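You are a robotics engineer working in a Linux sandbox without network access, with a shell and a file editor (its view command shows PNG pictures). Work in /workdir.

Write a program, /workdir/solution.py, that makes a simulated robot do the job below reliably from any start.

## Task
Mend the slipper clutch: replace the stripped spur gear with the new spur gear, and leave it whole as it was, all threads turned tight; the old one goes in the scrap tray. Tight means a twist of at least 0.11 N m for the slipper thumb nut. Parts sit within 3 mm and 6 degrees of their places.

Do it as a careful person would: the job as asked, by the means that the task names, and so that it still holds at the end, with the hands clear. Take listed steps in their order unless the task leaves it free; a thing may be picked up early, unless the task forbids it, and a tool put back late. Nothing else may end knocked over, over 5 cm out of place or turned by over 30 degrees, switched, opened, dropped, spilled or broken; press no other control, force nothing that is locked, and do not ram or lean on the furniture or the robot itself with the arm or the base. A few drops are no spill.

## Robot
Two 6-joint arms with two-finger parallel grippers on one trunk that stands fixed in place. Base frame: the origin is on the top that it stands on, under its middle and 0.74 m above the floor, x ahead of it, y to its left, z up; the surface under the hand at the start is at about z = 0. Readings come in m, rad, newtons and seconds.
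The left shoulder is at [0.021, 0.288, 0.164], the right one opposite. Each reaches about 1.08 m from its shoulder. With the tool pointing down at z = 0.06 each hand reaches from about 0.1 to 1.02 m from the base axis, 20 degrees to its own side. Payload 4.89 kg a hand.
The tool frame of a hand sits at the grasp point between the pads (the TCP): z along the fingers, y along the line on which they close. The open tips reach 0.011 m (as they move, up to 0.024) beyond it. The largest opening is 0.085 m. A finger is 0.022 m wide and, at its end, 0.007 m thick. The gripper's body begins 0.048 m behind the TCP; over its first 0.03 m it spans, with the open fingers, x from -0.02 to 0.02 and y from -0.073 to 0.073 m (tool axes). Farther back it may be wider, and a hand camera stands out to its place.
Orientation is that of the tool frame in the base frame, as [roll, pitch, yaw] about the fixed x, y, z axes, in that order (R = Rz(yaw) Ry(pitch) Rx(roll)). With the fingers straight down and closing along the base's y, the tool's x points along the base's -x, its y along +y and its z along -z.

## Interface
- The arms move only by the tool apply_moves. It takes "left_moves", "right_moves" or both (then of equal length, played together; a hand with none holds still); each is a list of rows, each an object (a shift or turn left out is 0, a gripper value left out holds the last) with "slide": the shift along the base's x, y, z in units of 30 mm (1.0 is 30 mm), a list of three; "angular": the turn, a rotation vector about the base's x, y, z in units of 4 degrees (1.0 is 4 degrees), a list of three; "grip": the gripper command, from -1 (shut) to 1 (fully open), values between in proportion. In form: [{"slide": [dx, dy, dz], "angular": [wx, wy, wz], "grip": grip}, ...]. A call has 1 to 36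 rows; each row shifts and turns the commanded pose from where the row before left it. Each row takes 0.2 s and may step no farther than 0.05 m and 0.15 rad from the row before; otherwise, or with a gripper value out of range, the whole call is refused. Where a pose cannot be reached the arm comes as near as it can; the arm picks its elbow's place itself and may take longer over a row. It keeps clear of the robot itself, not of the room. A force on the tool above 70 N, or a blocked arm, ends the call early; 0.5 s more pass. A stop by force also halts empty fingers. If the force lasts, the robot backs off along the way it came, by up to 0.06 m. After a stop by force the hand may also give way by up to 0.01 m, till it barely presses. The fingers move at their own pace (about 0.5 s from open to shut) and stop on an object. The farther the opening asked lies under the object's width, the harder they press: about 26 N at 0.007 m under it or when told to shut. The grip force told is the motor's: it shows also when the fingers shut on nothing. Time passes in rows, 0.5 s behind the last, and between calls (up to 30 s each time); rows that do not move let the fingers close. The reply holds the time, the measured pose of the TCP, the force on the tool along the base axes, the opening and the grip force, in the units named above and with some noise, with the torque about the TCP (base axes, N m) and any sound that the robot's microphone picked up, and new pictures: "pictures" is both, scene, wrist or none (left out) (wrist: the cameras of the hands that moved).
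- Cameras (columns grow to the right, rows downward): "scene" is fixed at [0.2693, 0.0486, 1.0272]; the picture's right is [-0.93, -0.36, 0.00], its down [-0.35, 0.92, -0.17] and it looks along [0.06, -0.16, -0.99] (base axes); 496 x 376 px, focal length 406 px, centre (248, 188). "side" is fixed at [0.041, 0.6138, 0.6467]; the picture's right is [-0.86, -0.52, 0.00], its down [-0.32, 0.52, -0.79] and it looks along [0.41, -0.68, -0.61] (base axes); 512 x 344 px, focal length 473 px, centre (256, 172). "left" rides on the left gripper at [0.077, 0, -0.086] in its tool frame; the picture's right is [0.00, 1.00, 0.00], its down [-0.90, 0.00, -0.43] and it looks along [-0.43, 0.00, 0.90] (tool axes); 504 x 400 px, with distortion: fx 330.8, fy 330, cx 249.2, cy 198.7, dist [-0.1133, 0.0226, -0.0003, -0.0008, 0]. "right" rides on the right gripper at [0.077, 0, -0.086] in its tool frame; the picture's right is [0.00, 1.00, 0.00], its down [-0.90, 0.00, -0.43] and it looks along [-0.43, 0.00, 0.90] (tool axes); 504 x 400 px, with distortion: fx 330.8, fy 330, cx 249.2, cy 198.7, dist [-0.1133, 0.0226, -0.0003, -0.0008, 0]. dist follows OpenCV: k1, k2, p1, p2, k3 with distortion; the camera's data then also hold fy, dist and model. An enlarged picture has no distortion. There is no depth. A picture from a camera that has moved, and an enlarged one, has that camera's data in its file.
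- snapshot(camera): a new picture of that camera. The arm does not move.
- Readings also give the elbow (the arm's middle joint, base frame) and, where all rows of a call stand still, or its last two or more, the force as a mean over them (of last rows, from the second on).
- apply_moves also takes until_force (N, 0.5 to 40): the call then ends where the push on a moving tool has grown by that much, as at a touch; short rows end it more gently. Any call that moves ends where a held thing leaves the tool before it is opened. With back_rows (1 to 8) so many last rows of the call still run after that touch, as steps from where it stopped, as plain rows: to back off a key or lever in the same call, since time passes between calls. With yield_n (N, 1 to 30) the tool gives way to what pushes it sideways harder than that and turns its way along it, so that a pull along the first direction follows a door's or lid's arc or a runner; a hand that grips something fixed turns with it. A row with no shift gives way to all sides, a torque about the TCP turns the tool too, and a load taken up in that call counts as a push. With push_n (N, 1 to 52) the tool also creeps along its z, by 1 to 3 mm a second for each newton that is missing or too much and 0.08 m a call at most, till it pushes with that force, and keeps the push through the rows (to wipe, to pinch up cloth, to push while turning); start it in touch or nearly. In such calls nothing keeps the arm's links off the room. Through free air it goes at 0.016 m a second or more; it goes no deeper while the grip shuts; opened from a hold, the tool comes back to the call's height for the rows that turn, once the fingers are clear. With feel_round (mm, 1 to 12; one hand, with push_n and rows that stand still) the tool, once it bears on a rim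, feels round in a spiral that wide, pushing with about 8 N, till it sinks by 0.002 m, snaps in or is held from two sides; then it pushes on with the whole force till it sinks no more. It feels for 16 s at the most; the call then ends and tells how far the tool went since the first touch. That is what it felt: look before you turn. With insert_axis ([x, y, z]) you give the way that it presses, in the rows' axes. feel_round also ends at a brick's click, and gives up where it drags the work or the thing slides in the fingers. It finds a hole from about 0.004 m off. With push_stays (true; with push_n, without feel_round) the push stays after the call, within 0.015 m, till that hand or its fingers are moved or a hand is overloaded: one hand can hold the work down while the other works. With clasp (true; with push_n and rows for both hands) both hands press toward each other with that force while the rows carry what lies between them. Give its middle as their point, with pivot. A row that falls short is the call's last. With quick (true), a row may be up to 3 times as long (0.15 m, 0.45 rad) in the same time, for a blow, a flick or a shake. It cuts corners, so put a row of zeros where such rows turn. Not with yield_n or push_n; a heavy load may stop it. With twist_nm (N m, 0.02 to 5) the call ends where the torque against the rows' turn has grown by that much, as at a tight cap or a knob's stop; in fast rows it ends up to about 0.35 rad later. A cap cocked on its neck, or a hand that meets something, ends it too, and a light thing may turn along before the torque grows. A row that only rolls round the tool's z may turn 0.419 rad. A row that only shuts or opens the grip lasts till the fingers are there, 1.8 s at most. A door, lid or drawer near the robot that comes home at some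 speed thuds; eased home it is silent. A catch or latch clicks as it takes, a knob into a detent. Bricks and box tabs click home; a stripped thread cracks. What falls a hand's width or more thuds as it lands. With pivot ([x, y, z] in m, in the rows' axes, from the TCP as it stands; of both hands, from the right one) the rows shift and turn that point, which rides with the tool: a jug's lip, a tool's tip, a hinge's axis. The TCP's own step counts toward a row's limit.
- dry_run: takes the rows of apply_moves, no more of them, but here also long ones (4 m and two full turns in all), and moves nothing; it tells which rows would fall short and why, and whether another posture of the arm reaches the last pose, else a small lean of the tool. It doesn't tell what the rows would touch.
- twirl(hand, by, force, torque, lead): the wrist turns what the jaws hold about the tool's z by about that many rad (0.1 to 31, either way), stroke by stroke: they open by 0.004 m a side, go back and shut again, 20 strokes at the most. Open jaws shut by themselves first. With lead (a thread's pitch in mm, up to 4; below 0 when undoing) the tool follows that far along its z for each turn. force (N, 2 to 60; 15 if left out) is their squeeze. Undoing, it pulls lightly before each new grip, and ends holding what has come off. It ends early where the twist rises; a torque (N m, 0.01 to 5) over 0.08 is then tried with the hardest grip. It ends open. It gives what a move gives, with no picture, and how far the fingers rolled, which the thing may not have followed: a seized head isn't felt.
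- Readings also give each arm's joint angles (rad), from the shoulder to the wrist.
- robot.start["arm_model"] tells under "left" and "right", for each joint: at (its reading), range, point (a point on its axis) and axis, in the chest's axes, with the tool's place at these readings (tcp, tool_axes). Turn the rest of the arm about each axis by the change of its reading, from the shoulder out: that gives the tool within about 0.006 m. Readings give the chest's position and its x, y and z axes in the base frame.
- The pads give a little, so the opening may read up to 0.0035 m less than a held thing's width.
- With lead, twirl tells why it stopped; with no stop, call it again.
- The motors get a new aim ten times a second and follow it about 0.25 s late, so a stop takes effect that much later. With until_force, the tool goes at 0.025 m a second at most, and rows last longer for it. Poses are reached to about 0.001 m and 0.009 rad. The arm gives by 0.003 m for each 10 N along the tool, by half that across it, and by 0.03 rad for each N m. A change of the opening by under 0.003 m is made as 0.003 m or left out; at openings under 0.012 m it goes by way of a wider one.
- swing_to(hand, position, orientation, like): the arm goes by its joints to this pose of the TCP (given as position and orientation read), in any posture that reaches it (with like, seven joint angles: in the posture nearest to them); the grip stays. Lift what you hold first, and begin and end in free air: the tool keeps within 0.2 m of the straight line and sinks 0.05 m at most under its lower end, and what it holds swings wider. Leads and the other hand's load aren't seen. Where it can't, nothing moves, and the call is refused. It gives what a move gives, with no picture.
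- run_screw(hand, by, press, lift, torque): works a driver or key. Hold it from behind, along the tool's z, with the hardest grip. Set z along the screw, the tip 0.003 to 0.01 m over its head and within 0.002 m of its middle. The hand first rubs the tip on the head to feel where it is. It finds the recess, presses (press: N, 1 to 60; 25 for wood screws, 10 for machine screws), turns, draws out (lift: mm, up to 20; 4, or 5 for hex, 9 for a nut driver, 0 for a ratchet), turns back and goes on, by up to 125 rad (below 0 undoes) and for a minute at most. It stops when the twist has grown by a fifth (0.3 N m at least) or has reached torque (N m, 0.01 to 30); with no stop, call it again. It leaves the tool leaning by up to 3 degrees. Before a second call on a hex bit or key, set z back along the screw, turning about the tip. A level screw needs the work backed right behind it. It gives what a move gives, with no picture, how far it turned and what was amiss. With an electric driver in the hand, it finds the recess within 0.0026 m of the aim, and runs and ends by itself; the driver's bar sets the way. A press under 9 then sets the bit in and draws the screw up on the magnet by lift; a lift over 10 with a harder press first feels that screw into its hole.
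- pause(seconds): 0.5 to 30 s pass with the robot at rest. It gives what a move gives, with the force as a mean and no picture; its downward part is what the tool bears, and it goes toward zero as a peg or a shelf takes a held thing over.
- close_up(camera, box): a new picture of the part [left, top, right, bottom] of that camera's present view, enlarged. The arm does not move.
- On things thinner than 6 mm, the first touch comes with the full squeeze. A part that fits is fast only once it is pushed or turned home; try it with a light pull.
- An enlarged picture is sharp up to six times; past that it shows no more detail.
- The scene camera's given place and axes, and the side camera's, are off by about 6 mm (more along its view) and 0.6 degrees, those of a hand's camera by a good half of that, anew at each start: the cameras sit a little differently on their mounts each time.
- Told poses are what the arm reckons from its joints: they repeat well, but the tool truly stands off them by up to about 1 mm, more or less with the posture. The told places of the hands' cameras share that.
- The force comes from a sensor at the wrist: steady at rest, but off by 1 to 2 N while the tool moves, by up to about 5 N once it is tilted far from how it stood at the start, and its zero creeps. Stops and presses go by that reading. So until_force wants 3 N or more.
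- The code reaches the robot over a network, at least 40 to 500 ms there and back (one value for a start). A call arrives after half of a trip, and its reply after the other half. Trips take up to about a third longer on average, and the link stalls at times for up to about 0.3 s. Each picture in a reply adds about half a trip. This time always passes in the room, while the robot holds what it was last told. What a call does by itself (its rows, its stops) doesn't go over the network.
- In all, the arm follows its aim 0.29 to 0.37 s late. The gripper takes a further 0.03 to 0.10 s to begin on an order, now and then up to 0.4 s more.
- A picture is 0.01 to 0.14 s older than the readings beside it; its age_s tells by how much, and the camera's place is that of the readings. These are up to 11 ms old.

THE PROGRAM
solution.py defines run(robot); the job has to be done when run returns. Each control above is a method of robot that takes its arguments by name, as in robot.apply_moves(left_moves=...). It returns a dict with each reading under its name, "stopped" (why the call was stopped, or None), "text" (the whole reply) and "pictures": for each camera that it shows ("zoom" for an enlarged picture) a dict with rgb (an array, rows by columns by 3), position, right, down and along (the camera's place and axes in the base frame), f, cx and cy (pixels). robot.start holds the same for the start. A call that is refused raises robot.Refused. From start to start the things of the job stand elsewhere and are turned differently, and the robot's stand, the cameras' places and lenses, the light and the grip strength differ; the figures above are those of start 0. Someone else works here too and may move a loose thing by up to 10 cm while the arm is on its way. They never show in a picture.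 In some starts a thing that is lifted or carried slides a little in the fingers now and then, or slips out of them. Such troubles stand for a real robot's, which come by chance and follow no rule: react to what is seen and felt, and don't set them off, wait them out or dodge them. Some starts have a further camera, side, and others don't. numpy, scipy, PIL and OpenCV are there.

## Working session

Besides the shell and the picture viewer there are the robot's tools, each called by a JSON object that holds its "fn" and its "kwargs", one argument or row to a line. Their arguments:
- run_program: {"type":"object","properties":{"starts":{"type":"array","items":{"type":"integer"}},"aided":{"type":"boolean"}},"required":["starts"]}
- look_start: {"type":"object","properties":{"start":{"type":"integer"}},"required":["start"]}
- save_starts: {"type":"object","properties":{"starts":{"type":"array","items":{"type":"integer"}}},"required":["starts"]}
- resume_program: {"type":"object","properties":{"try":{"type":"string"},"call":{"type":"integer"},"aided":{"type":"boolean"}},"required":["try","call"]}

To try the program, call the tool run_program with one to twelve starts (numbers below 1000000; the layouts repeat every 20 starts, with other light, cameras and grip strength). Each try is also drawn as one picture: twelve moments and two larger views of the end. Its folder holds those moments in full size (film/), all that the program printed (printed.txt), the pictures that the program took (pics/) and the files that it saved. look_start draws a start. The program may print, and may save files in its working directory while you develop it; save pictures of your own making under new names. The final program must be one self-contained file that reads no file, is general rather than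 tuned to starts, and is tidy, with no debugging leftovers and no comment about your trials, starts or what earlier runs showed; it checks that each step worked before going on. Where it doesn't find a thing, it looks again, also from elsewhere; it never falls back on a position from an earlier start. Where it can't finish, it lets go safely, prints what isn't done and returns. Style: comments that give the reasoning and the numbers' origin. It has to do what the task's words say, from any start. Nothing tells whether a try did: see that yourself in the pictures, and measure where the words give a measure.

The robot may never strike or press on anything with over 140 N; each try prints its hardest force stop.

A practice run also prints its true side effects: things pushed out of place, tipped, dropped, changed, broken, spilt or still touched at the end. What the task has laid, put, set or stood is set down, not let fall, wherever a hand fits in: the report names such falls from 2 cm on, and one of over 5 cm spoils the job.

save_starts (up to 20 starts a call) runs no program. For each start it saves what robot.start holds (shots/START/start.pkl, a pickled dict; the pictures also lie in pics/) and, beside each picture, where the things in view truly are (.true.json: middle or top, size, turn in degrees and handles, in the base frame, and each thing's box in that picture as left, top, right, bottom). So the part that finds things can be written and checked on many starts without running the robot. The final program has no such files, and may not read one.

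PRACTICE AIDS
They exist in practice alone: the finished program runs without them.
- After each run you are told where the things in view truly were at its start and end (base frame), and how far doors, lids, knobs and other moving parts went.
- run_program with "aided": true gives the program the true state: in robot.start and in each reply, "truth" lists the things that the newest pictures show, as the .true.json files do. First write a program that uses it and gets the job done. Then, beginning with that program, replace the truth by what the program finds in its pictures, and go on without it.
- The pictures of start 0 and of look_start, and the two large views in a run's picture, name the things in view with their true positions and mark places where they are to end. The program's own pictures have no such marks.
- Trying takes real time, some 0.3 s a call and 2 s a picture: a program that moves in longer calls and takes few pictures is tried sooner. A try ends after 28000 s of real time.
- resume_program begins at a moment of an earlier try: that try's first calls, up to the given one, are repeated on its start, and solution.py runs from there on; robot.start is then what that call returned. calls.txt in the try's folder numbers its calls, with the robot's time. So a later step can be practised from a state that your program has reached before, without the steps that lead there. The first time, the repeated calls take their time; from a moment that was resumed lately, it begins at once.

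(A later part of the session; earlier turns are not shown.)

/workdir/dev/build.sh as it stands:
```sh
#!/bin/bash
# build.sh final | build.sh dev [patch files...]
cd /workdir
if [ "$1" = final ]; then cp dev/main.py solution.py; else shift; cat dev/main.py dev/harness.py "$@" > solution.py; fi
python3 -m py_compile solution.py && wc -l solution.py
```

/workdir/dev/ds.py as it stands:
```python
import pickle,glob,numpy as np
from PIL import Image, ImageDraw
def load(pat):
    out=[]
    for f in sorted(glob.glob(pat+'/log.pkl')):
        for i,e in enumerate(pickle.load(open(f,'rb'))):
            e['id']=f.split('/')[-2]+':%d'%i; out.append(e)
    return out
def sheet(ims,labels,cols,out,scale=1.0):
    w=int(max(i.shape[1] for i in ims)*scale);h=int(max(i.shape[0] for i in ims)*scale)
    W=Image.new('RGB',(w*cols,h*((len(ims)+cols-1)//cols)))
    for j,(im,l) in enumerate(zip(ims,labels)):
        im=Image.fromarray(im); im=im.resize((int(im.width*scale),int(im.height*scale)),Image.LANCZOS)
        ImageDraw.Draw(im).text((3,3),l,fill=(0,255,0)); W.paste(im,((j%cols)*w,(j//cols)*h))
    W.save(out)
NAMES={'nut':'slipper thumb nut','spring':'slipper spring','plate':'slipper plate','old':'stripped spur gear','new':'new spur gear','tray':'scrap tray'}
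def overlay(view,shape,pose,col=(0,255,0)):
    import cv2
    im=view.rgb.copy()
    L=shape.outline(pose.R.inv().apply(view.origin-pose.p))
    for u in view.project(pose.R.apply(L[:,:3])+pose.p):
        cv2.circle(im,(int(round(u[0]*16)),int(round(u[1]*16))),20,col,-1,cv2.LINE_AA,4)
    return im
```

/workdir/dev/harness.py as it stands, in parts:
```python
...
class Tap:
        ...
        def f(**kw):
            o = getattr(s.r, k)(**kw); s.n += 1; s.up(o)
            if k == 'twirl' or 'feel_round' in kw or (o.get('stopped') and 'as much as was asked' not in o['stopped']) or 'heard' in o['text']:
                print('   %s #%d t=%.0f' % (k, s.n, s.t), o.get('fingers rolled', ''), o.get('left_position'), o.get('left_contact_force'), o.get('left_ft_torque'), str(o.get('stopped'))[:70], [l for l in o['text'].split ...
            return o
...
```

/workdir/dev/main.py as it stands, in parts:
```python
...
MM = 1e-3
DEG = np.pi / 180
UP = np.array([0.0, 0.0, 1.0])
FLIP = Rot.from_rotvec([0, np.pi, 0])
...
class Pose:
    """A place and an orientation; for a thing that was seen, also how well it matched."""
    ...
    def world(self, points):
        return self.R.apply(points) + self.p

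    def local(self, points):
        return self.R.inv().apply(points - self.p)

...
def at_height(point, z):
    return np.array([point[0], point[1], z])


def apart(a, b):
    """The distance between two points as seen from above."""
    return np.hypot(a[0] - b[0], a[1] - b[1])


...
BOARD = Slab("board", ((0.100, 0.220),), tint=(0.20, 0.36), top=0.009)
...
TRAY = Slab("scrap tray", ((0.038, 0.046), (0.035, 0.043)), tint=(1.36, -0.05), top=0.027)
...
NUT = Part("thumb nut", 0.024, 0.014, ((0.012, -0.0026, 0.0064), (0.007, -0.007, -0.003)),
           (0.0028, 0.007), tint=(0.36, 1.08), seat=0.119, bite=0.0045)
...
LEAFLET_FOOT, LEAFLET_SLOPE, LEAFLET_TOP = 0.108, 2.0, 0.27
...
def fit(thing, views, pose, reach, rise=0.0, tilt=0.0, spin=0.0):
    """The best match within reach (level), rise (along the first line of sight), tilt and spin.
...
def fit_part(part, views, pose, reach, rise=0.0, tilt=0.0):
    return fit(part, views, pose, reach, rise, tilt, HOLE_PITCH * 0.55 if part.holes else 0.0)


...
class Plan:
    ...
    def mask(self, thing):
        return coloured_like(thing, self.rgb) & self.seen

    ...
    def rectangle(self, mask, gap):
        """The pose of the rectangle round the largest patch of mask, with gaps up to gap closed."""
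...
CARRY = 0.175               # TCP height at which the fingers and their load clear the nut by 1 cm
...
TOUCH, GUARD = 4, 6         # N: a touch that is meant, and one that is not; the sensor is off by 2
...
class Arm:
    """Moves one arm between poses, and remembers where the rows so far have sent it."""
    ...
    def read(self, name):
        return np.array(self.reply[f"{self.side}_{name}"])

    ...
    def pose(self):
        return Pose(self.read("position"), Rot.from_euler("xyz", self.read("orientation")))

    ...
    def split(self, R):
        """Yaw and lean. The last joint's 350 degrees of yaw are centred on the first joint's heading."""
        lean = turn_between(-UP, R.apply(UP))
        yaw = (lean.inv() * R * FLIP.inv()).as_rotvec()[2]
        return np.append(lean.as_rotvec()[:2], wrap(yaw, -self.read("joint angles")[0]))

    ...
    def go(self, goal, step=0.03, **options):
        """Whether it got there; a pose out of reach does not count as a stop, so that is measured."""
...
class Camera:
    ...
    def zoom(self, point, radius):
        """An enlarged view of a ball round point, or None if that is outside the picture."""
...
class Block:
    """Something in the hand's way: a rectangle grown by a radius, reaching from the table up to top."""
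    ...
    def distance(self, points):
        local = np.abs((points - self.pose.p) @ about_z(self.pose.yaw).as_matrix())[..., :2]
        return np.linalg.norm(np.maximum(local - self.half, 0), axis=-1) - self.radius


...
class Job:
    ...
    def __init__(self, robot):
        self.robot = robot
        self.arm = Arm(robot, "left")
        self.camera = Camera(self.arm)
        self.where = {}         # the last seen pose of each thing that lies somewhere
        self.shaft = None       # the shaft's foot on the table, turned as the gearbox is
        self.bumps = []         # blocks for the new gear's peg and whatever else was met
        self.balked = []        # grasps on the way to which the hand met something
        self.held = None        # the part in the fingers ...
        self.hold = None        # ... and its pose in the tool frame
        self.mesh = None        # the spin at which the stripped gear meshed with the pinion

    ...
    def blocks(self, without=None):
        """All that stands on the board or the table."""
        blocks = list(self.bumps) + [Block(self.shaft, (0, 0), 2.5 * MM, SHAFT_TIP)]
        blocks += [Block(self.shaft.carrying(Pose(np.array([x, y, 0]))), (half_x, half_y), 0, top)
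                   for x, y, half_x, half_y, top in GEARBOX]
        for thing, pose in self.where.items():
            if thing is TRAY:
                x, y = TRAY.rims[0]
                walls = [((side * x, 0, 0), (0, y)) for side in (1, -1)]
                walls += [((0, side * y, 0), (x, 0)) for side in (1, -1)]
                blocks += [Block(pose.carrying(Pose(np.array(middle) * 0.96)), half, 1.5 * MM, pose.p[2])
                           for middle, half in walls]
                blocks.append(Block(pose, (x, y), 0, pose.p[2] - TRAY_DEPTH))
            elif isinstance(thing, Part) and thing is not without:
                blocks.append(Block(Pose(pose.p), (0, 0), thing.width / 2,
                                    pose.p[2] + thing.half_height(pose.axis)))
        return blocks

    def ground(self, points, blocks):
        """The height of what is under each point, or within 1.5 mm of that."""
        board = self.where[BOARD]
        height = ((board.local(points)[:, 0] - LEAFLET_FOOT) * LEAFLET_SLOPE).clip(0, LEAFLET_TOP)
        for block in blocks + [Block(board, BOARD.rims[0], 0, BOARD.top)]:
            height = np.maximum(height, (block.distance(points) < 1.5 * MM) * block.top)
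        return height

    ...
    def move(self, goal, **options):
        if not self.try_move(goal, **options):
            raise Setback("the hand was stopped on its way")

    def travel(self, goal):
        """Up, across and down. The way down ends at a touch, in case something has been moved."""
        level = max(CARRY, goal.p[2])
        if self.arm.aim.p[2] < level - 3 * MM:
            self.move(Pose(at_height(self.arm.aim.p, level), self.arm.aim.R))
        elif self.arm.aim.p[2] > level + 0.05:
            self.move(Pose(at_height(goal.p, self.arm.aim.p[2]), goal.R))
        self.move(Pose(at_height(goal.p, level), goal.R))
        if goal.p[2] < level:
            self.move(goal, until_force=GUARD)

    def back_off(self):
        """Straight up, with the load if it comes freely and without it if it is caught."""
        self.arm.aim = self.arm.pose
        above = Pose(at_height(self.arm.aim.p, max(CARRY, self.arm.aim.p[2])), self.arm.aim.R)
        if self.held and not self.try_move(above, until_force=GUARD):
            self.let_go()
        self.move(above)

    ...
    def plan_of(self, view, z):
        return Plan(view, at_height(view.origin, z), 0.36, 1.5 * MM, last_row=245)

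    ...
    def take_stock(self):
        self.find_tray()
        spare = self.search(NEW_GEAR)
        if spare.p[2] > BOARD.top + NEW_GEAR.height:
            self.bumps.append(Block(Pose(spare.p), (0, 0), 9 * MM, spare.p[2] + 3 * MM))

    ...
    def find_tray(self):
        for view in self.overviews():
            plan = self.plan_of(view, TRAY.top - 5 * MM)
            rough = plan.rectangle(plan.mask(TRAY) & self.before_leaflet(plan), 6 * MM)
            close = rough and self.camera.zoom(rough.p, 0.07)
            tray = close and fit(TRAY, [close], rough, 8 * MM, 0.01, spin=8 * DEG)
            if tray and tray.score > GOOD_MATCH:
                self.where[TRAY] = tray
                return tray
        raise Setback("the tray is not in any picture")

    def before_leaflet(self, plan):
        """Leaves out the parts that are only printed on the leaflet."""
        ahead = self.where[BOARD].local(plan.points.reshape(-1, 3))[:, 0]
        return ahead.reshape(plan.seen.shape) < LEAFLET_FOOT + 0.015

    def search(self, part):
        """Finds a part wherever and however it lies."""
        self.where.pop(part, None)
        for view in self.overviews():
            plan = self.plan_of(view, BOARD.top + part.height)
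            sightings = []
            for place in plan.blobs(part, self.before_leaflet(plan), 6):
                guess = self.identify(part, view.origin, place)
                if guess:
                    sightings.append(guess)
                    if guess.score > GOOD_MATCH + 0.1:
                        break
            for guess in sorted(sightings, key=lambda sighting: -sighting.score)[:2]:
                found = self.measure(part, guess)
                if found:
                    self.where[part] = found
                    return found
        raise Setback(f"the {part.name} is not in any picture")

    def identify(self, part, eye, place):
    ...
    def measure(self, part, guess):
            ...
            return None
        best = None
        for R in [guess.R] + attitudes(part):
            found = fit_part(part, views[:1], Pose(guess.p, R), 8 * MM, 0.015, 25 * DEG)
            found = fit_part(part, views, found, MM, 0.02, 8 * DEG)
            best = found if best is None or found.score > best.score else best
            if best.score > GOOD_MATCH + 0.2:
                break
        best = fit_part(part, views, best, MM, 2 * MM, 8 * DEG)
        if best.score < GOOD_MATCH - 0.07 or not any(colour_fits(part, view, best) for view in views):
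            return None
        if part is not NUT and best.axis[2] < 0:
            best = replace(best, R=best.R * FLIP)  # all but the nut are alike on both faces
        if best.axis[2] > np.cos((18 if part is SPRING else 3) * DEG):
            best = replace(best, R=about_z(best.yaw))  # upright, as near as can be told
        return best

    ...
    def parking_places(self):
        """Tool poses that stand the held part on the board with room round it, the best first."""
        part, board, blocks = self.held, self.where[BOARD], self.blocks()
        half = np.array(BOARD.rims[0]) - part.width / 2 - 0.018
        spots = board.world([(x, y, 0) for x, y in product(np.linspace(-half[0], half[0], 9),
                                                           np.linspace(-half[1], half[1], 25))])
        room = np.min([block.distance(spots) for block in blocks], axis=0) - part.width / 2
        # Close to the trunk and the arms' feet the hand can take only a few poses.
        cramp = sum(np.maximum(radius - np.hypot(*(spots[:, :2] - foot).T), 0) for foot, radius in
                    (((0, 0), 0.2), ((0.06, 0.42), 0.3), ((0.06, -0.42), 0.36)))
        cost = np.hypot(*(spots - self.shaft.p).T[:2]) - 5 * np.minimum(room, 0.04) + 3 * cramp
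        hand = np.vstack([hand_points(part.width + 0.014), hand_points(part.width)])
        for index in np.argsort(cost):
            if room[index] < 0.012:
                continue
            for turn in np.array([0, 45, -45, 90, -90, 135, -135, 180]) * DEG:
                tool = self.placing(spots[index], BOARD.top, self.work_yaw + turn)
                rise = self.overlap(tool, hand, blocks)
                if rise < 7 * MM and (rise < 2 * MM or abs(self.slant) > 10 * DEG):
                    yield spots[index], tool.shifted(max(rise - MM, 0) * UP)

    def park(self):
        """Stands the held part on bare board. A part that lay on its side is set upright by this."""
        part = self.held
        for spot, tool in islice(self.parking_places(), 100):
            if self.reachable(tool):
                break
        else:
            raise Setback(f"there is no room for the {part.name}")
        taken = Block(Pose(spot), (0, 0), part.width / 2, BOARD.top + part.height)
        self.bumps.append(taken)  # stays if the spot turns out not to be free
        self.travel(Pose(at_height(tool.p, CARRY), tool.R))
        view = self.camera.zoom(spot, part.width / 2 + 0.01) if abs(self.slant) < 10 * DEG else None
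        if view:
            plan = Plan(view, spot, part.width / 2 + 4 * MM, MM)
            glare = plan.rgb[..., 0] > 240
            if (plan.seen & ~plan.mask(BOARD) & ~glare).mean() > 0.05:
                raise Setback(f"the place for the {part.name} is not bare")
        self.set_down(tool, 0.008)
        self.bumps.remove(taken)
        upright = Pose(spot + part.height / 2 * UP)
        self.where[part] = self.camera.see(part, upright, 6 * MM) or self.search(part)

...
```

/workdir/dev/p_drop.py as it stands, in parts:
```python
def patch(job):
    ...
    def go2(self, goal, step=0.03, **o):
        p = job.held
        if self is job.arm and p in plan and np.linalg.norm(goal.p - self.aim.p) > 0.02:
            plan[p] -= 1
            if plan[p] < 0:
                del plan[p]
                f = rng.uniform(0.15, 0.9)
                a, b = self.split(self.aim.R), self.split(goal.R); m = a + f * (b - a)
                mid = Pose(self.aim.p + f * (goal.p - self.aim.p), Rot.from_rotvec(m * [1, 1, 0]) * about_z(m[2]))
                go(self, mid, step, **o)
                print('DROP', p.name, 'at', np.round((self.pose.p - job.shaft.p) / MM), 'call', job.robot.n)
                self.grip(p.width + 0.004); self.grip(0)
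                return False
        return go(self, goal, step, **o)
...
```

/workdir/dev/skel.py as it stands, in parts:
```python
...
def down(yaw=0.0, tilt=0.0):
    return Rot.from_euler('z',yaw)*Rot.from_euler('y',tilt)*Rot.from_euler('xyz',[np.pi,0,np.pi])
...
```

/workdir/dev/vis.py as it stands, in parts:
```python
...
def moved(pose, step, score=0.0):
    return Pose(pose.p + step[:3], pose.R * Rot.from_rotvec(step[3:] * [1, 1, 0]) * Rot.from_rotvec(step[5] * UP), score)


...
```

```bash
cd /workdir && echo 29; sed -n '/DROP new/,$p' runs/015_start29/out.txt | head -75 | cut -c1-200; echo 28;  sed -n '/DROP thumb/,$p' runs/015_start28/out.txt | head -30 | cut -c1-200
```

```text
29
DROP new gear at [ -0.  92. 210.] call 173
   apply_moves #174 t=476  [0.2625, 0.1239, 0.2119] [3.5, -5.0, -0.9] [-0.25, -0.16, 0.38] None ['heard: thud']
fitting the new gear: the new gear slipped out of the fingers
  identify #180 t=487 new gear -> [ 5.6 89.7 13.8] tilt 0 yaw 10 sc 0.82 | err [ 0.1 -0.1  0.8] tilt 180
  measure #191 t=504 new gear -> [ 6.  89.9 12.7] tilt 0 yaw 10 sc 0.73 | err [ 0.5  0.1 -0.3] tilt 180
  plan_grasp #192 t=504 new gear -> [ 6.  89.9 30.4] tilt 180 yaw 90 sc 0.00 0.0650
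  see #197 t=517 new gear -> [ 6.2 89.5 12.7] tilt 0 yaw 10 sc 0.72 | err [ 0.7 -0.4 -0.3] tilt 180
  see #199 t=522 new gear -> [ 6.4 89.6 12.7] tilt 0 yaw 10 sc 0.69 | err [ 0.9 -0.2 -0.3] tilt 180
  see #208 t=542 hub -> [ 1.1 -2.1 79. ] tilt 0 yaw 0 sc 0.72
  see #210 t=544 new gear -> [  0.1   1.  130.2] tilt 1 yaw 17 sc 0.68 | err [ 0.7  0.1 -0.8] tilt 179
  see #220 t=566 new gear -> [-0.1  0.3 85. ] tilt 0 yaw -19 sc 0.66 | err [0.4 0.3 0. ] tilt 180
  plan_grasp #221 t=566 plate -> [ 62.  188.   33.5] tilt 180 yaw 90 sc 0.00 0.0460
  see #226 t=577 plate -> [ 62.5 186.5  13.5] tilt 0 yaw 0 sc 0.77 | err [ 0.1 -0.5 -0.5] tilt 0
  see #228 t=581 plate -> [ 62.5 186.5  13.5] tilt 0 yaw 0 sc 0.71 | err [ 0.  -0.4 -0.5] tilt 0
  see #239 t=605 new gear -> [-0.5  0.  85. ] tilt 0 yaw 17 sc 0.65 | err [0.1 0.1 0. ] tilt 180
  see #241 t=607 plate -> [ -0.7   1.1 130.3] tilt 0 yaw -0 sc 0.67 | err [ 0.4 -0.9 -0.7] tilt 0
  see #249 t=625 plate -> [ 0.   0.3 93.5] tilt 0 yaw 0 sc 0.75 | err [ 0.1  0.4 -0.5] tilt 0
  plan_grasp #250 t=625 spring -> [73.5 99.2 37.1] tilt 180 yaw 90 sc 0.00 0.0280
  see #255 t=636 spring -> [73.7 98.  16. ] tilt 0 yaw 0 sc 0.84 | err [0.8 0.1 0. ] tilt 0
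  see #257 t=640 spring -> [73.6 98.2 16. ] tilt 0 yaw 0 sc 0.74 | err [0.7 0.2 0. ] tilt 0
  see #264 t=657 plate -> [ 0.   0.4 93.5] tilt 0 yaw 0 sc 0.72 | err [ 0.1  0.4 -0.5] tilt 0
  see #266 t=660 spring -> [  0.1  -2.5 134.4] tilt 1 yaw 0 sc 0.57 | err [ 0.2 -2.1 -1.6] tilt 1
   apply_moves #273 t=676  [0.2631, 0.0317, 0.1246] [0.1, 0.0, 0.6] [-0.01, 0.03, 0.03] stopped in row 3 (left hand): it sank and bears again, or is held from 
  see #277 t=680 spring -> [  0.3   1.1 105. ] tilt 0 yaw 0 sc 0.72 | err [ 0.4 -0.4  0. ] tilt 0
  plan_grasp #278 t=680 thumb nut -> [-73.4 111.5  35.3] tilt 180 yaw 90 sc 0.00 0.0380
  see #283 t=691 thumb nut -> [-72.8 110.3  16. ] tilt 0 yaw 0 sc 0.71 | err [ 0.3 -0.2  0. ] tilt 0
  see #285 t=695 thumb nut -> [-72.7 110.1  16. ] tilt 0 yaw 0 sc 0.85 | err [ 0.4 -0.5  0. ] tilt 0
DROP thumb nut at [-73. 110. 187.] call 294
screwing on the thumb nut: the thumb nut slipped out of the fingers
  identify #301 t=725 thumb nut -> [-73.1 108.   12.2] tilt 5 yaw 0 sc 0.70 | err [-0.  -0.5 -3.8] tilt 180
  measure #312 t=742 thumb nut -> [-72.6 108.5  12.2] tilt 0 yaw -0 sc 0.64 | err [ 0.5 -0.1 -3.8] tilt 180
  plan_grasp #313 t=742 thumb nut -> [-72.6 108.5  33.8] tilt 180 yaw 90 sc 0.00 0.0380
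  see #318 t=755 thumb nut -> [-72.3 108.5  12.2] tilt 0 yaw -0 sc 0.59 | err [ 0.9 -0.  -3.8] tilt 180
  see #320 t=759 thumb nut -> [-72.1 108.4  12.2] tilt 0 yaw -0 sc 0.73 | err [ 1.  -0.1 -3.8] tilt 180
  see #331 t=782 plate -> [-0.1 -0.4 93.5] tilt 0 yaw 0 sc 0.64 | err [ 0.   0.  -0.5] tilt 0
  see #333 t=784 thumb nut -> [ -0.6   0.  136.7] tilt 0 yaw -0 sc 0.46 | err [ 0.4  0.1 -4.3] tilt 179
   twirl #340 t=857 17.628 [0.2629, 0.0298, 0.1359] [0.3, -0.5, -0.2] [0.05, 0.05, 0.02] None 
  centre_on_nut #347 t=865  -> -0.0038
   twirl #348 t=925 15.708 [0.263, 0.0295, 0.133] [0.2, -0.6, -0.2] [0.08, 0.06, 0.03] None 
  centre_on_nut #355 t=933  -> -0.0037
   twirl #356 t=993 15.708 [0.2632, 0.0302, 0.1321] [0.7, -0.5, -0.2] [0.06, 0.09, 0.03] None 
  centre_on_nut #361 t=999  -> -0.0037
   twirl #362 t=1060 15.708 [0.263, 0.0296, 0.1337] [0.8, -0.8, -0.5] [0.1, 0.11, 0.03] None 
  centre_on_nut #369 t=1068  -> -0.0040
   twirl #370 t=1128 15.708 [0.2637, 0.0303, 0.1341] [0.9, -0.1, -0.3] [0.01, 0.13, 0.02] None 
  centre_on_nut #373 t=1132  -> -0.0038
   twirl #374 t=1193 15.708 [0.2639, 0.0296, 0.1326] [0.7, -0.3, -0.9] [0.03, 0.11, 0.03] None 
  centre_on_nut #379 t=1198  -> -0.0038
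screwing on the thumb nut: the thumb nut does not go home
  plan_grasp #381 t=1200 thumb nut -> [  0.4  -0.2 134.5] tilt 180 yaw 90 sc 0.00 0.0380
  see #386 t=1207 thumb nut -> [  0.7  -0.1 115.2] tilt 0 yaw 0 sc 0.57 | err [ 0.7 -0.1 -3.8] tilt 180
  see #388 t=1211 thumb nut -> [  0.6  -0.  115.2] tilt 0 yaw 0 sc 0.70 | err [ 0.6  0.  -3.8] tilt 180
   twirl #389 t=1222 -3.491 [0.2632, 0.0303, 0.1395] [0.8, -0.6, -1.2] [0.09, 0.12, 0.0] it has come off its thread and is still held 
  see #395 t=1234 plate -> [ 0.2  0.6 93.5] tilt 0 yaw 0 sc 0.61 | err [ 0.2  0.6 -0.5] tilt 0
  see #397 t=1237 thumb nut -> [  1.3  -0.4 135. ] tilt 3 yaw 160 sc 0.49 | err [ 0.5  0.2 -4. ] tilt 178
   twirl #404 t=1311 17.628 [0.2628, 0.0303, 0.1373] [1.2, -0.4, -0.6] [0.05, 0.2, 0.01] None 
  centre_on_nut #411 t=1320  -> -0.0040
   twirl #412 t=1380 15.708 [0.2632, 0.03, 0.1327] [1.3, -0.4, -1.1] [0.03, 0.18, 0.0] None 
  centre_on_nut #416 t=1384  -> -0.0042
   twirl #417 t=1444 15.708 [0.2626, 0.0303, 0.1324] [0.7, -0.6, -0.5] [0.07, 0.1, 0.01] None 
  centre_on_nut #421 t=1449  -> -0.0041
   twirl #422 t=1509 15.708 [0.2626, 0.0297, 0.133] [1.1, 0.1, -0.7] [-0.02, 0.16, 0.01] None 
  centre_on_nut #425 t=1513  -> -0.0042
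   twirl #426 t=1573 15.708 [0.2626, 0.0292, 0.1328] [1.1, -0.7, -0.7] [0.11, 0.18, 0.01] None 
  centre_on_nut #429 t=1577  -> -0.0039
   twirl #430 t=1637 15.708 [0.2625, 0.0297, 0.1327] [1.0, -0.5, -0.6] [0.08, 0.15, 0.01] None 
  centre_on_nut #434 t=1642  -> -0.0040
screwing on the thumb nut: the thumb nut does not go home
  plan_grasp #436 t=1643 thumb nut -> [  0.1  -1.  134.3] tilt 180 yaw 90 sc 0.00 0.0380
  see #441 t=1651 thumb nut -> [  0.2  -1.  115. ] tilt 0 yaw 0 sc 0.56 | err [ 0.4 -0.3 -4. ] tilt 180
  see #443 t=1655 thumb nut -> [  0.4  -0.8 115. ] tilt 0 yaw 0 sc 0.69 | err [ 0.6 -0.1 -4. ] tilt 180
   twirl #444 t=1666 -3.491 [0.2634, 0.03, 0.139] [1.0, -0.6, -1.3] [0.07, 0.17, 0.03] it has come off its thread and is still held 
  see #450 t=1678 plate -> [-0.4 -0.4 93.5] tilt 0 yaw 0 sc 0.61 | err [-0.1  0.2 -0.5] tilt 0
  see #452 t=1680 thumb nut -> [  1.   -1.5 130.1] tilt 1 yaw 160 sc 0.45 | err [ 0.8 -0.3 -4.9] tilt 179
  set_down #461 t=1699 [ 68.4 112.3  40. ] tilt 180 yaw 90 sc 0.00 -> [ 68.7 110.9  11.6] tilt 1 yaw 160 sc 0.00
28
DROP thumb nut at [ 69. 111. 122.] call 274
screwing on the thumb nut: the thumb nut slipped out of the fingers
  identify #281 t=638 thumb nut -> [ 69.6 159.   16.6] tilt 3 yaw -0 sc 0.79 | err [ 0.4 -0.6  0.6] tilt 0
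  measure #292 t=653 thumb nut -> [ 69.3 159.1  16.1] tilt 0 yaw 0 sc 0.77 | err [ 0.1 -0.5  0.1] tilt 0
  plan_grasp #293 t=653 thumb nut -> [ 69.3 159.1  35.4] tilt 180 yaw 90 sc 0.00 0.0380
  see #298 t=665 thumb nut -> None
screwing on the thumb nut: the thumb nut is not where it should be
  identify #305 t=675 thumb nut -> [ -3.6 168.3  15.5] tilt 5 yaw -0 sc 0.86 | err [ 1.2 -0.4 -0.5] tilt 0
  measure #316 t=688 thumb nut -> [ -3.8 168.   16.1] tilt 0 yaw 0 sc 0.76 | err [ 1.  -0.7  0.1] tilt 0
  plan_grasp #326 t=688 thumb nut -> [ -3.8 168.   35.4] tilt 180 yaw -113 sc 0.00 0.0380
  see #331 t=705 thumb nut -> [ -4.3 168.1  16.1] tilt 0 yaw 0 sc 0.81 | err [ 0.5 -0.6  0.1] tilt 0
  see #333 t=709 thumb nut -> [ -4.4 168.3  16.1] tilt 0 yaw 0 sc 0.96 | err [ 0.4 -0.4  0.1] tilt 0
  see #343 t=730 plate -> [ 0.1 -0.  93.5] tilt 0 yaw 0 sc 0.68 | err [ 0.9 -0.7 -0.5] tilt 0
  see #345 t=732 thumb nut -> [  0.   -0.1 137. ] tilt 0 yaw -158 sc 0.66 | err [-0.1 -0.8  0. ] tilt 1
   twirl #352 t=802 17.802 [0.1613, 0.0337, 0.1401] [0.2, 0.0, 0.6] [-0.02, 0.04, 0.02] None 
  centre_on_nut #359 t=810  -> 0.0021
   twirl #360 t=880 18.85 [0.1617, 0.0333, 0.1379] [-0.2, 0.1, -0.6] [-0.03, -0.03, 0.01] None 
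  centre_on_nut #367 t=887  -> -0.0002
   twirl #368 t=908 1.431 [0.1617, 0.0337, 0.1382] [0.2, -0.5, 0.1] [0.06, 0.02, 0.03] the twist at the wrist rose to the torque asked for 
  centre_on_nut #375 t=916  -> 0.0002
  plan_grasp #376 t=916 thumb nut -> [ -0.5   1.  138.5] tilt 180 yaw 90 sc 0.00 0.0380
  see #382 t=922 thumb nut -> [ -0.8   0.9 119.2] tilt 0 yaw 0 sc 0.74 | err [0.1 0.3 0.2] tilt 0
  see #384 t=925 thumb nut -> [ -0.5   1.3 119.2] tilt 0 yaw 0 sc 0.90 | err [0.4 0.6 0.2] tilt 0
   twists [0.0, 0.21, 0.21] 0.0275
  centre_on_nut #395 t=938  -> 0.0004
  find_tray #399 t=943  -> [   1.  -160.5   26.1] tilt 0 yaw 0 sc 0.94
  scrapped #400 t=943  -> True
The clutch is mended.
END t=947 calls=401 cpu=23
```

```bash
cd /workdir && tail -16 runs/015_start21/out.txt | cut -c1-200; sed -n 128,160p runs/015_start21/calls.txt; grep -n "70 N\|force" runs/015_start29/out.txt | cut -c1-250; tail -14 runs/015_start26/out.txt | cut -c1-200
```

```text
  set_down #120 t=347 [ 67.  183.2  33.5] tilt 180 yaw 90 sc 0.00 -> [ 67.  183.6  13.8] tilt 0 yaw 0 sc 0.00
  see #121 t=347 plate -> [ 67.5 184.   13.5] tilt 0 yaw 0 sc 0.80 | err [ 0.1 -0.2 -0.5] tilt 0
  plan_grasp #122 t=347 stripped gear -> [  0.    0.  102.4] tilt 180 yaw 90 sc 0.00 0.0650
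  see #128 t=356 stripped gear -> [ 0.  -0.1 85. ] tilt 0 yaw 18 sc 0.66 | err [ 0.6 -0.2  0. ] tilt 0
  see #130 t=360 stripped gear -> [-0.2  0.3 85. ] tilt 0 yaw 18 sc 0.61 | err [0.4 0.2 0. ] tilt 0
putting the stripped gear in the tray: the hand was stopped on its way
putting the stripped gear in the tray: the hand was stopped on its way
putting the stripped gear in the tray: the hand was stopped on its way
putting the stripped gear in the tray: the hand was stopped on its way
putting the stripped gear in the tray: the hand was stopped on its way
putting the stripped gear in the tray: the hand was stopped on its way
putting the stripped gear in the tray: the hand was stopped on its way
  set_down #234 t=587 [-56.  100.7  30.1] tilt 180 yaw 90 sc 0.00 -> [-56.  101.1  12.8] tilt 0 yaw 18 sc 0.00
  see #235 t=587 stripped gear -> [-55.4 100.7  13. ] tilt 0 yaw 18 sc 0.79 | err [ 0.1 -0.4  0. ] tilt 0
Not done: putting the stripped gear in the tray; fitting the new gear; fitting the plate; fitting the spring; screwing on the thumb nut; tightening the thumb nut; checking the tray
END t=590 calls=236 cpu=11
128 356.4 s close_up
129 360.0 s apply_moves
130 360.3 s close_up
131 361.5 s apply_moves
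132 362.6 s apply_moves
133 363.7 s apply_moves
134 364.7 s apply_moves
135 366.6 s apply_moves
136 372.4 s apply_moves
137 372.6 s dry_run
138 375.9 s apply_moves
139 377.7 s apply_moves
140 377.9 s close_up
141 379.2 s apply_moves
142 380.2 s apply_moves
143 385.8 s apply_moves
144 385.9 s close_up
145 387.8 s apply_moves
146 388.9 s apply_moves
147 395.7 s apply_moves
148 402.2 s apply_moves
149 403.3 s apply_moves
150 403.5 s dry_run
151 404.6 s apply_moves
152 406.5 s apply_moves
153 406.7 s close_up
154 408.0 s apply_moves
155 409.0 s apply_moves
156 414.5 s apply_moves
157 414.8 s close_up
158 416.8 s apply_moves
159 417.9 s apply_moves
160 424.7 s apply_moves
33:   apply_moves #173 t=474  [0.2624, 0.1245, 0.2104] [3.3, -5.0, -1.3] [-0.25, -0.11, 0.31] stopped in row 17 (left hand): the force on the tool passed its limit  
  plan_grasp #125 t=322 stripped gear -> [  0.    0.  102.4] tilt 180 yaw 90 sc 0.00 0.0650
  see #131 t=329 stripped gear -> [-0.4  0.3 85. ] tilt 0 yaw 18 sc 0.66 | err [-0.5  0.5  0. ] tilt 0
  see #133 t=333 stripped gear -> [-0.2  0.  85. ] tilt 0 yaw 18 sc 0.64 | err [-0.2  0.2  0. ] tilt 0
putting the stripped gear in the tray: the hand was stopped on its way
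putting the stripped gear in the tray: the hand was stopped on its way
putting the stripped gear in the tray: the hand was stopped on its way
putting the stripped gear in the tray: the hand was stopped on its way
putting the stripped gear in the tray: the hand was stopped on its way
putting the stripped gear in the tray: the hand was stopped on its way
putting the stripped gear in the tray: the hand was stopped on its way
  set_down #237 t=539 [ 55.5 175.9  31. ] tilt 180 yaw 90 sc 0.00 -> [ 55.5 176.   12.6] tilt 0 yaw 18 sc 0.00
  see #238 t=539 stripped gear -> [ 55.8 175.8  13. ] tilt 0 yaw -18 sc 0.79 | err [-0.2 -0.   0. ] tilt 0
Not done: putting the stripped gear in the tray; fitting the new gear; fitting the plate; fitting the spring; screwing on the thumb nut; tightening the thumb nut; checking the tray
END t=542 calls=239 cpu=11
```

View /workdir/runs/015_start21/film.png

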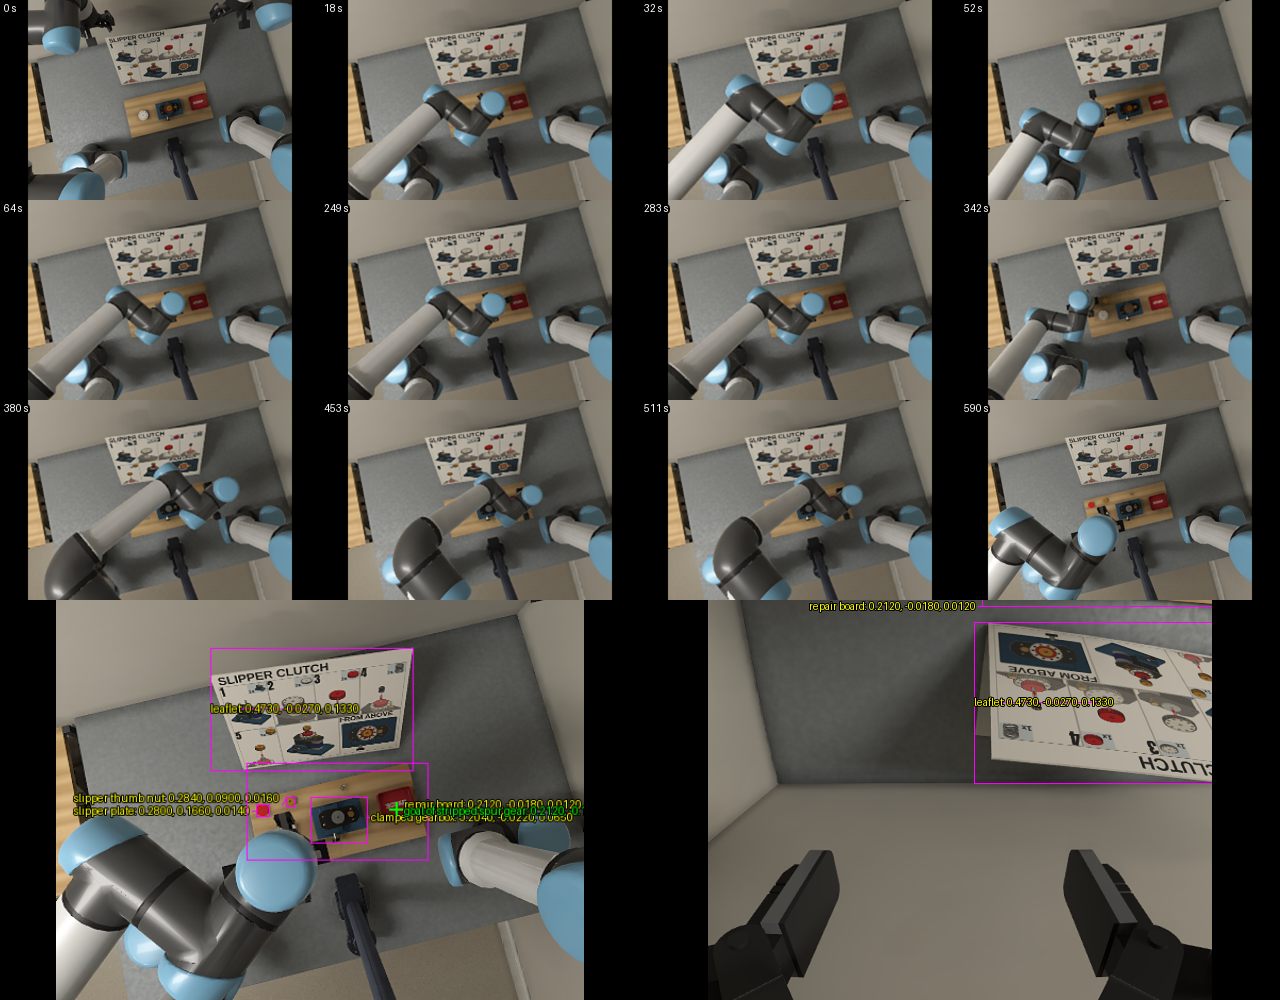

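```bash
cd /workdir && grep -n find_tray runs/015_start21/out.txt runs/015_start26/out.txt runs/015_start20/out.txt; ls runs/015_start21/pics | sed -n '60,80p'; python3 - <<'EOF'
import sys; sys.path.insert(0,'dev')
from ds import *
import glob
fs=[f for f in sorted(glob.glob('runs/015_start21/pics/*zoom.png')) if 128<=int(f.split('/')[-1][:3])<=165]
print(fs)
sheet([np.array(Image.open(f).convert('RGB')) for f in fs],[f.split('/')[-1] for f in fs],3,'dev/v.png',0.8)
EOF
cat > dev/p_exp.py <<'EOF'

def run(robot):
    arm = Arm(robot, 'left')
    print(arm.pose.p, arm.read('opening'), arm.read('joint angles'))
    arm.go(Pose(at_height(arm.pose.p, 0.039), arm.pose.R), until_force=6)
    print(arm.reply['text'])
    print(arm.pose.p)
    robot.snapshot(camera='scene'); robot.snapshot(camera='left')
EOF
dev/build.sh dev dev/p_exp.py
```

```text
runs/015_start21/out.txt:2:  find_tray #26 t=35  -> [   1.5 -167.6   13.2] tilt 0 yaw -1 sc 0.90
runs/015_start26/out.txt:2:  find_tray #26 t=32  -> [   2.6 -167.4   12.1] tilt 0 yaw 0 sc 0.91
runs/015_start20/out.txt:2:  find_tray #26 t=37  -> [   0.5 -160.2   25.7] tilt 0 yaw -0 sc 0.84
runs/015_start20/out.txt:81:  find_tray #378 t=919  -> [   1.1 -162.2   25.2] tilt 0 yaw 0 sc 0.85
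112_zoom.png
119_zoom.json
119_zoom.png
122_zoom.json
122_zoom.png
131_zoom.json
131_zoom.png
138_zoom.json
138_zoom.png
145_zoom.json
145_zoom.png
147_zoom.json
147_zoom.png
158_zoom.json
158_zoom.png
163_zoom.json
163_zoom.png
173_zoom.json
173_zoom.png
177_zoom.json
177_zoom.png
['runs/015_start21/pics/131_zoom.png', 'runs/015_start21/pics/138_zoom.png', 'runs/015_start21/pics/145_zoom.png', 'runs/015_start21/pics/147_zoom.png', 'runs/015_start21/pics/158_zoom.png', 'runs/015_start21/pics/163_zoom.png']
1316 solution.py
```

{"fn": "resume_program", "kwargs": {
  "try": "015_start21",
  "call": 146,
  "aided": true
}}

```text
start 21: the program ran to its end; ended at 396 s after 3 calls; force stops 0; side effects: spur old is still touched; picture: runs/016_start21/film.png
truly, at the start (base frame, m): new spur gear middle [0.212, 0.117, 0.02], turned -90.0 degrees; slipper plate middle [0.212, -0.018, 0.093], turned -90.0 degrees; slipper spring middle [0.212, -0.018, 0.105], turned -90.0 degrees; slipper thumb nut middle [0.212, -0.018, 0.119], turned -90.0 degrees; stripped spur gear middle [0.212, -0.018, 0.085], turned -90.0 degrees; scrap tray top [0.212, -0.178, 0.013], turned -90.0 degrees; leaflet middle [0.473, -0.027, 0.133], turned -96.0 degrees; scrap tray middle [0.212, -0.178, 0.018], turned -90.0 degrees
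truly, at the end (base frame, m): new spur gear middle [0.212, 0.117, 0.02], turned -90.0 degrees; slipper plate middle [0.28, 0.166, 0.014], turned -90.0 degrees; slipper spring middle [0.287, -0.053, 0.016], turned 0.0 degrees; slipper thumb nut middle [0.284, 0.09, 0.016], turned 89.0 degrees; stripped spur gear middle [0.213, -0.182, 0.021], turned 0.0 degrees; scrap tray top [0.212, -0.178, 0.013], turned -90.0 degrees; scrap tray middle [0.212, -0.178, 0.018], turned -90.0 degrees; clamped gearbox middle [0.204, -0.022, 0.065], turned -90.0 degrees; repair board middle [0.212, -0.018, 0.012], turned -90.0 degrees; leaflet middle [0.473, -0.027, 0.133], turned -96.0 degrees
[ 0.2 -0.2  0.2] 0.0508 [1.1 0.3 0.  1.6 2.  1.6 1.1]
t: 395.2
left_position: [0.2144, -0.1814, 0.0386]
left_orientation: [-3.14, 0.0, 3.124]
left_contact_force: [0.6, -0.6, -0.3]
left_ft_torque: [0.1, 0.07, 0.02]
left_opening: 0.0508
left_gripper_force: 27.6
left_joint angles: [1.101, 0.511, 0.0, 1.766, 2.278, 1.571, 1.084]
left_elbow: [0.1479, 0.2319, 0.5349]
right_position: [0.4701, -0.2797, 0.5201]
right_orientation: [3.138, 0.003, 3.141]
right_contact_force: [0.8, -0.1, -0.1]
right_ft_torque: [0.03, 0.09, 0.01]
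right_opening: 0.0852
right_gripper_force: 0.0
right_joint angles: [0.014, -0.094, 0.0, 1.203, 1.112, 1.567, 0.012]
right_elbow: [0.02, -0.414, 0.5871]
left joints allow a turn about the tool's z of: [4.014, -1.92]
chest position: [-0.0001, 0.0001, 0.1641]
chest axes: [[1.0, 0.0, 0.0], [0.0, 1.0, 0.0], [0.0, 0.0, 1.0]]
[ 0.2 -0.2  0. ]
```

View /workdir/dev/v.png

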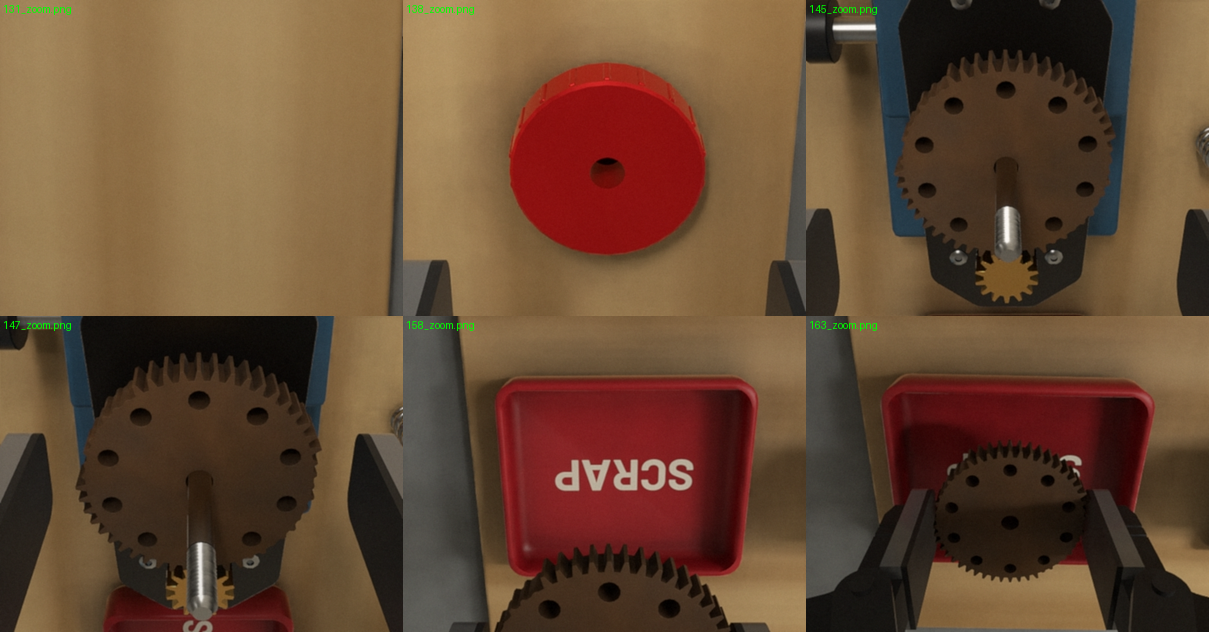

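```bash
cd /workdir && sed -i 's/about_z(m\[2\]))/about_z(m[2]) * FLIP)/' dev/p_drop.py && python3 - <<'EOF'
s=open('dev/main.py').read()
def rep(a,b,n=1):
    global s
    assert s.count(a)==n,(a,s.count(a))
    s=s.replace(a,b)
# tray height from what it stands on
rep('''            plan = self.plan_of(view, TRAY.top - 5 * MM)
            rough = plan.rectangle(plan.mask(TRAY) & self.before_leaflet(plan), 6 * MM)
            close = rough and self.camera.zoom(rough.p, 0.07)
            tray = close and fit(TRAY, [close], rough, 8 * MM, 0.01, spin=8 * DEG)
''','''            plan = self.plan_of(view, TRAY.top - 5 * MM)
            rough = plan.rectangle(plan.mask(TRAY) & self.before_leaflet(plan), 6 * MM)
            if rough is None:
                continue
            top = TRAY.top - BOARD.top * (self.board_block().distance(rough.p) > 0)
            close = self.camera.zoom(rough.p, 0.07)
            tray = close and fit(TRAY, [close], Pose(at_height(rough.p, top), rough.R), 8 * MM, spin=8 * DEG)
''')
rep('''    def ground(self, points, blocks):
        """The height of what is under each point, or within 1.5 mm of that."""
        board = self.where[BOARD]
        height = ((board.local(points)[:, 0] - LEAFLET_FOOT) * LEAFLET_SLOPE).clip(0, LEAFLET_TOP)
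        for block in blocks + [Block(board, BOARD.rims[0], 0, BOARD.top)]:
''','''    def board_block(self):
        return Block(self.where[BOARD], BOARD.rims[0], 0, BOARD.top)

    def ahead(self, points):
        """How far points are from the board's middle line, toward the leaflet."""
        return (points - self.where[BOARD].p) @ self.where[BOARD].R.apply([1, 0, 0])

    def ground(self, points, blocks):
        """The height of what is under each point, or within 1.5 mm of that."""
        height = ((self.ahead(points) - self.leaflet) * LEAFLET_SLOPE).clip(0, LEAFLET_TOP)
        for block in blocks + [self.board_block()]:
''')
rep('''        ahead = self.where[BOARD].local(plan.points.reshape(-1, 3))[:, 0]
        return ahead.reshape(plan.seen.shape) < LEAFLET_FOOT + 0.015
''','''        return self.ahead(plan.points) < LEAFLET_FOOT + 0.015
''')
rep('''        self.bumps = []         # blocks for the new gear's peg and whatever else was met
''','''        self.leaflet = LEAFLET_FOOT  # moves back if a part is found beyond it
        self.peg = []           # a block for the peg on which the new gear waits
        self.spent = []         # spots on the board that turned out not to be free
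''')
rep("blocks = list(self.bumps) + [","blocks = self.peg + [")
rep("            self.bumps.append(Block(Pose(spare.p), (0, 0), 9 * MM, spare.p[2] + 3 * MM))","            self.peg = [Block(Pose(spare.p), (0, 0), 9 * MM, spare.p[2] + 3 * MM)]")
rep('''        taken = Block(Pose(spot), (0, 0), part.width / 2, BOARD.top + part.height)
        self.bumps.append(taken)  # stays if the spot turns out not to be free
        self.travel(Pose(at_height(tool.p, CARRY), tool.R))
''','''        self.travel(Pose(at_height(tool.p, CARRY), tool.R))
        self.spent.append(Block(Pose(spot), (0, 0), part.width / 2, 0))  # stays if this fails
''')
rep("        self.bumps.remove(taken)\n","        self.spent.pop()\n")
rep("        room = np.min([block.distance(spots) for block in blocks], axis=0)","        room = np.min([block.distance(spots) for block in blocks + self.spent], axis=0)")
rep('''                if found:
                    self.where[part] = found
                    return found
''','''                if found:
                    self.where[part] = found
                    self.leaflet = max(self.leaflet, self.ahead(found.p) + part.width / 2)
                    return found
''')
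rep('''        best = fit_part(part, views, best, MM, 2 * MM, 8 * DEG)
''','''        rivals = [best]
        if part is NUT:  # the same knurled drum, with the collar at its other end
            rivals.append(Pose(best.world(sum(NUT.drums[0][1:]) * UP), best.R * FLIP))
        best = max((fit_part(part, views, rival, MM, 2 * MM, 8 * DEG) for rival in rivals), key=lambda r: r.score)
''')
rep('''        level = max(CARRY, goal.p[2])
        if self.arm.aim.p[2] < level - 3 * MM:
''','''        level, aim = max(CARRY, goal.p[2]), self.arm.aim
        if apart(aim.p, goal.p) < 8 * MM and (aim.R.inv() * goal.R).magnitude() < 6 * DEG:
            level = max(aim.p[2], goal.p[2])
        if self.arm.aim.p[2] < level - 3 * MM:
''')
open('dev/main.py','w').write(s)
EOF
sed -n '/def travel/,/def back_off/p' dev/main.py; dev/build.sh dev
```

```text
    def travel(self, goal):
        """Up, across and down. The way down ends at a touch, in case something has been moved."""
        level, aim = max(CARRY, goal.p[2]), self.arm.aim
        if apart(aim.p, goal.p) < 8 * MM and (aim.R.inv() * goal.R).magnitude() < 6 * DEG:
            level = max(aim.p[2], goal.p[2])
        if self.arm.aim.p[2] < level - 3 * MM:
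            self.move(Pose(at_height(self.arm.aim.p, level), self.arm.aim.R))
        elif self.arm.aim.p[2] > level + 0.05:
            self.move(Pose(at_height(goal.p, self.arm.aim.p[2]), goal.R))
        self.move(Pose(at_height(goal.p, level), goal.R))
        if goal.p[2] < level:
            self.move(goal, until_force=GUARD)

    def back_off(self):
1323 solution.py
```

```bash
cd /workdir && python3 - <<'EOF'
s=open('dev/main.py').read()
a=s.index('    def travel(self, goal):'); b=s.index('    def back_off(self):')
s=s[:a]+'''    def travel(self, goal):
        """Up, across and down. The way down ends at a touch, in case something has been moved."""
        start = self.arm.aim
        in_line = apart(start.p, goal.p) < 8 * MM and (start.R.inv() * goal.R).magnitude() < 6 * DEG
        level = max(min(start.p[2], CARRY) if in_line else CARRY, goal.p[2])
        if start.p[2] < level - 3 * MM:
            self.move(Pose(at_height(start.p, level), start.R))
        elif start.p[2] > level + 0.05:
            self.move(Pose(at_height(goal.p, start.p[2]), goal.R))
        self.move(Pose(at_height(goal.p, level), goal.R))
        if goal.p[2] < level:
            self.move(goal, until_force=GUARD)

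'''+s[b:]
open('dev/main.py','w').write(s)
EOF
dev/build.sh dev
```

```text
1323 solution.py
```

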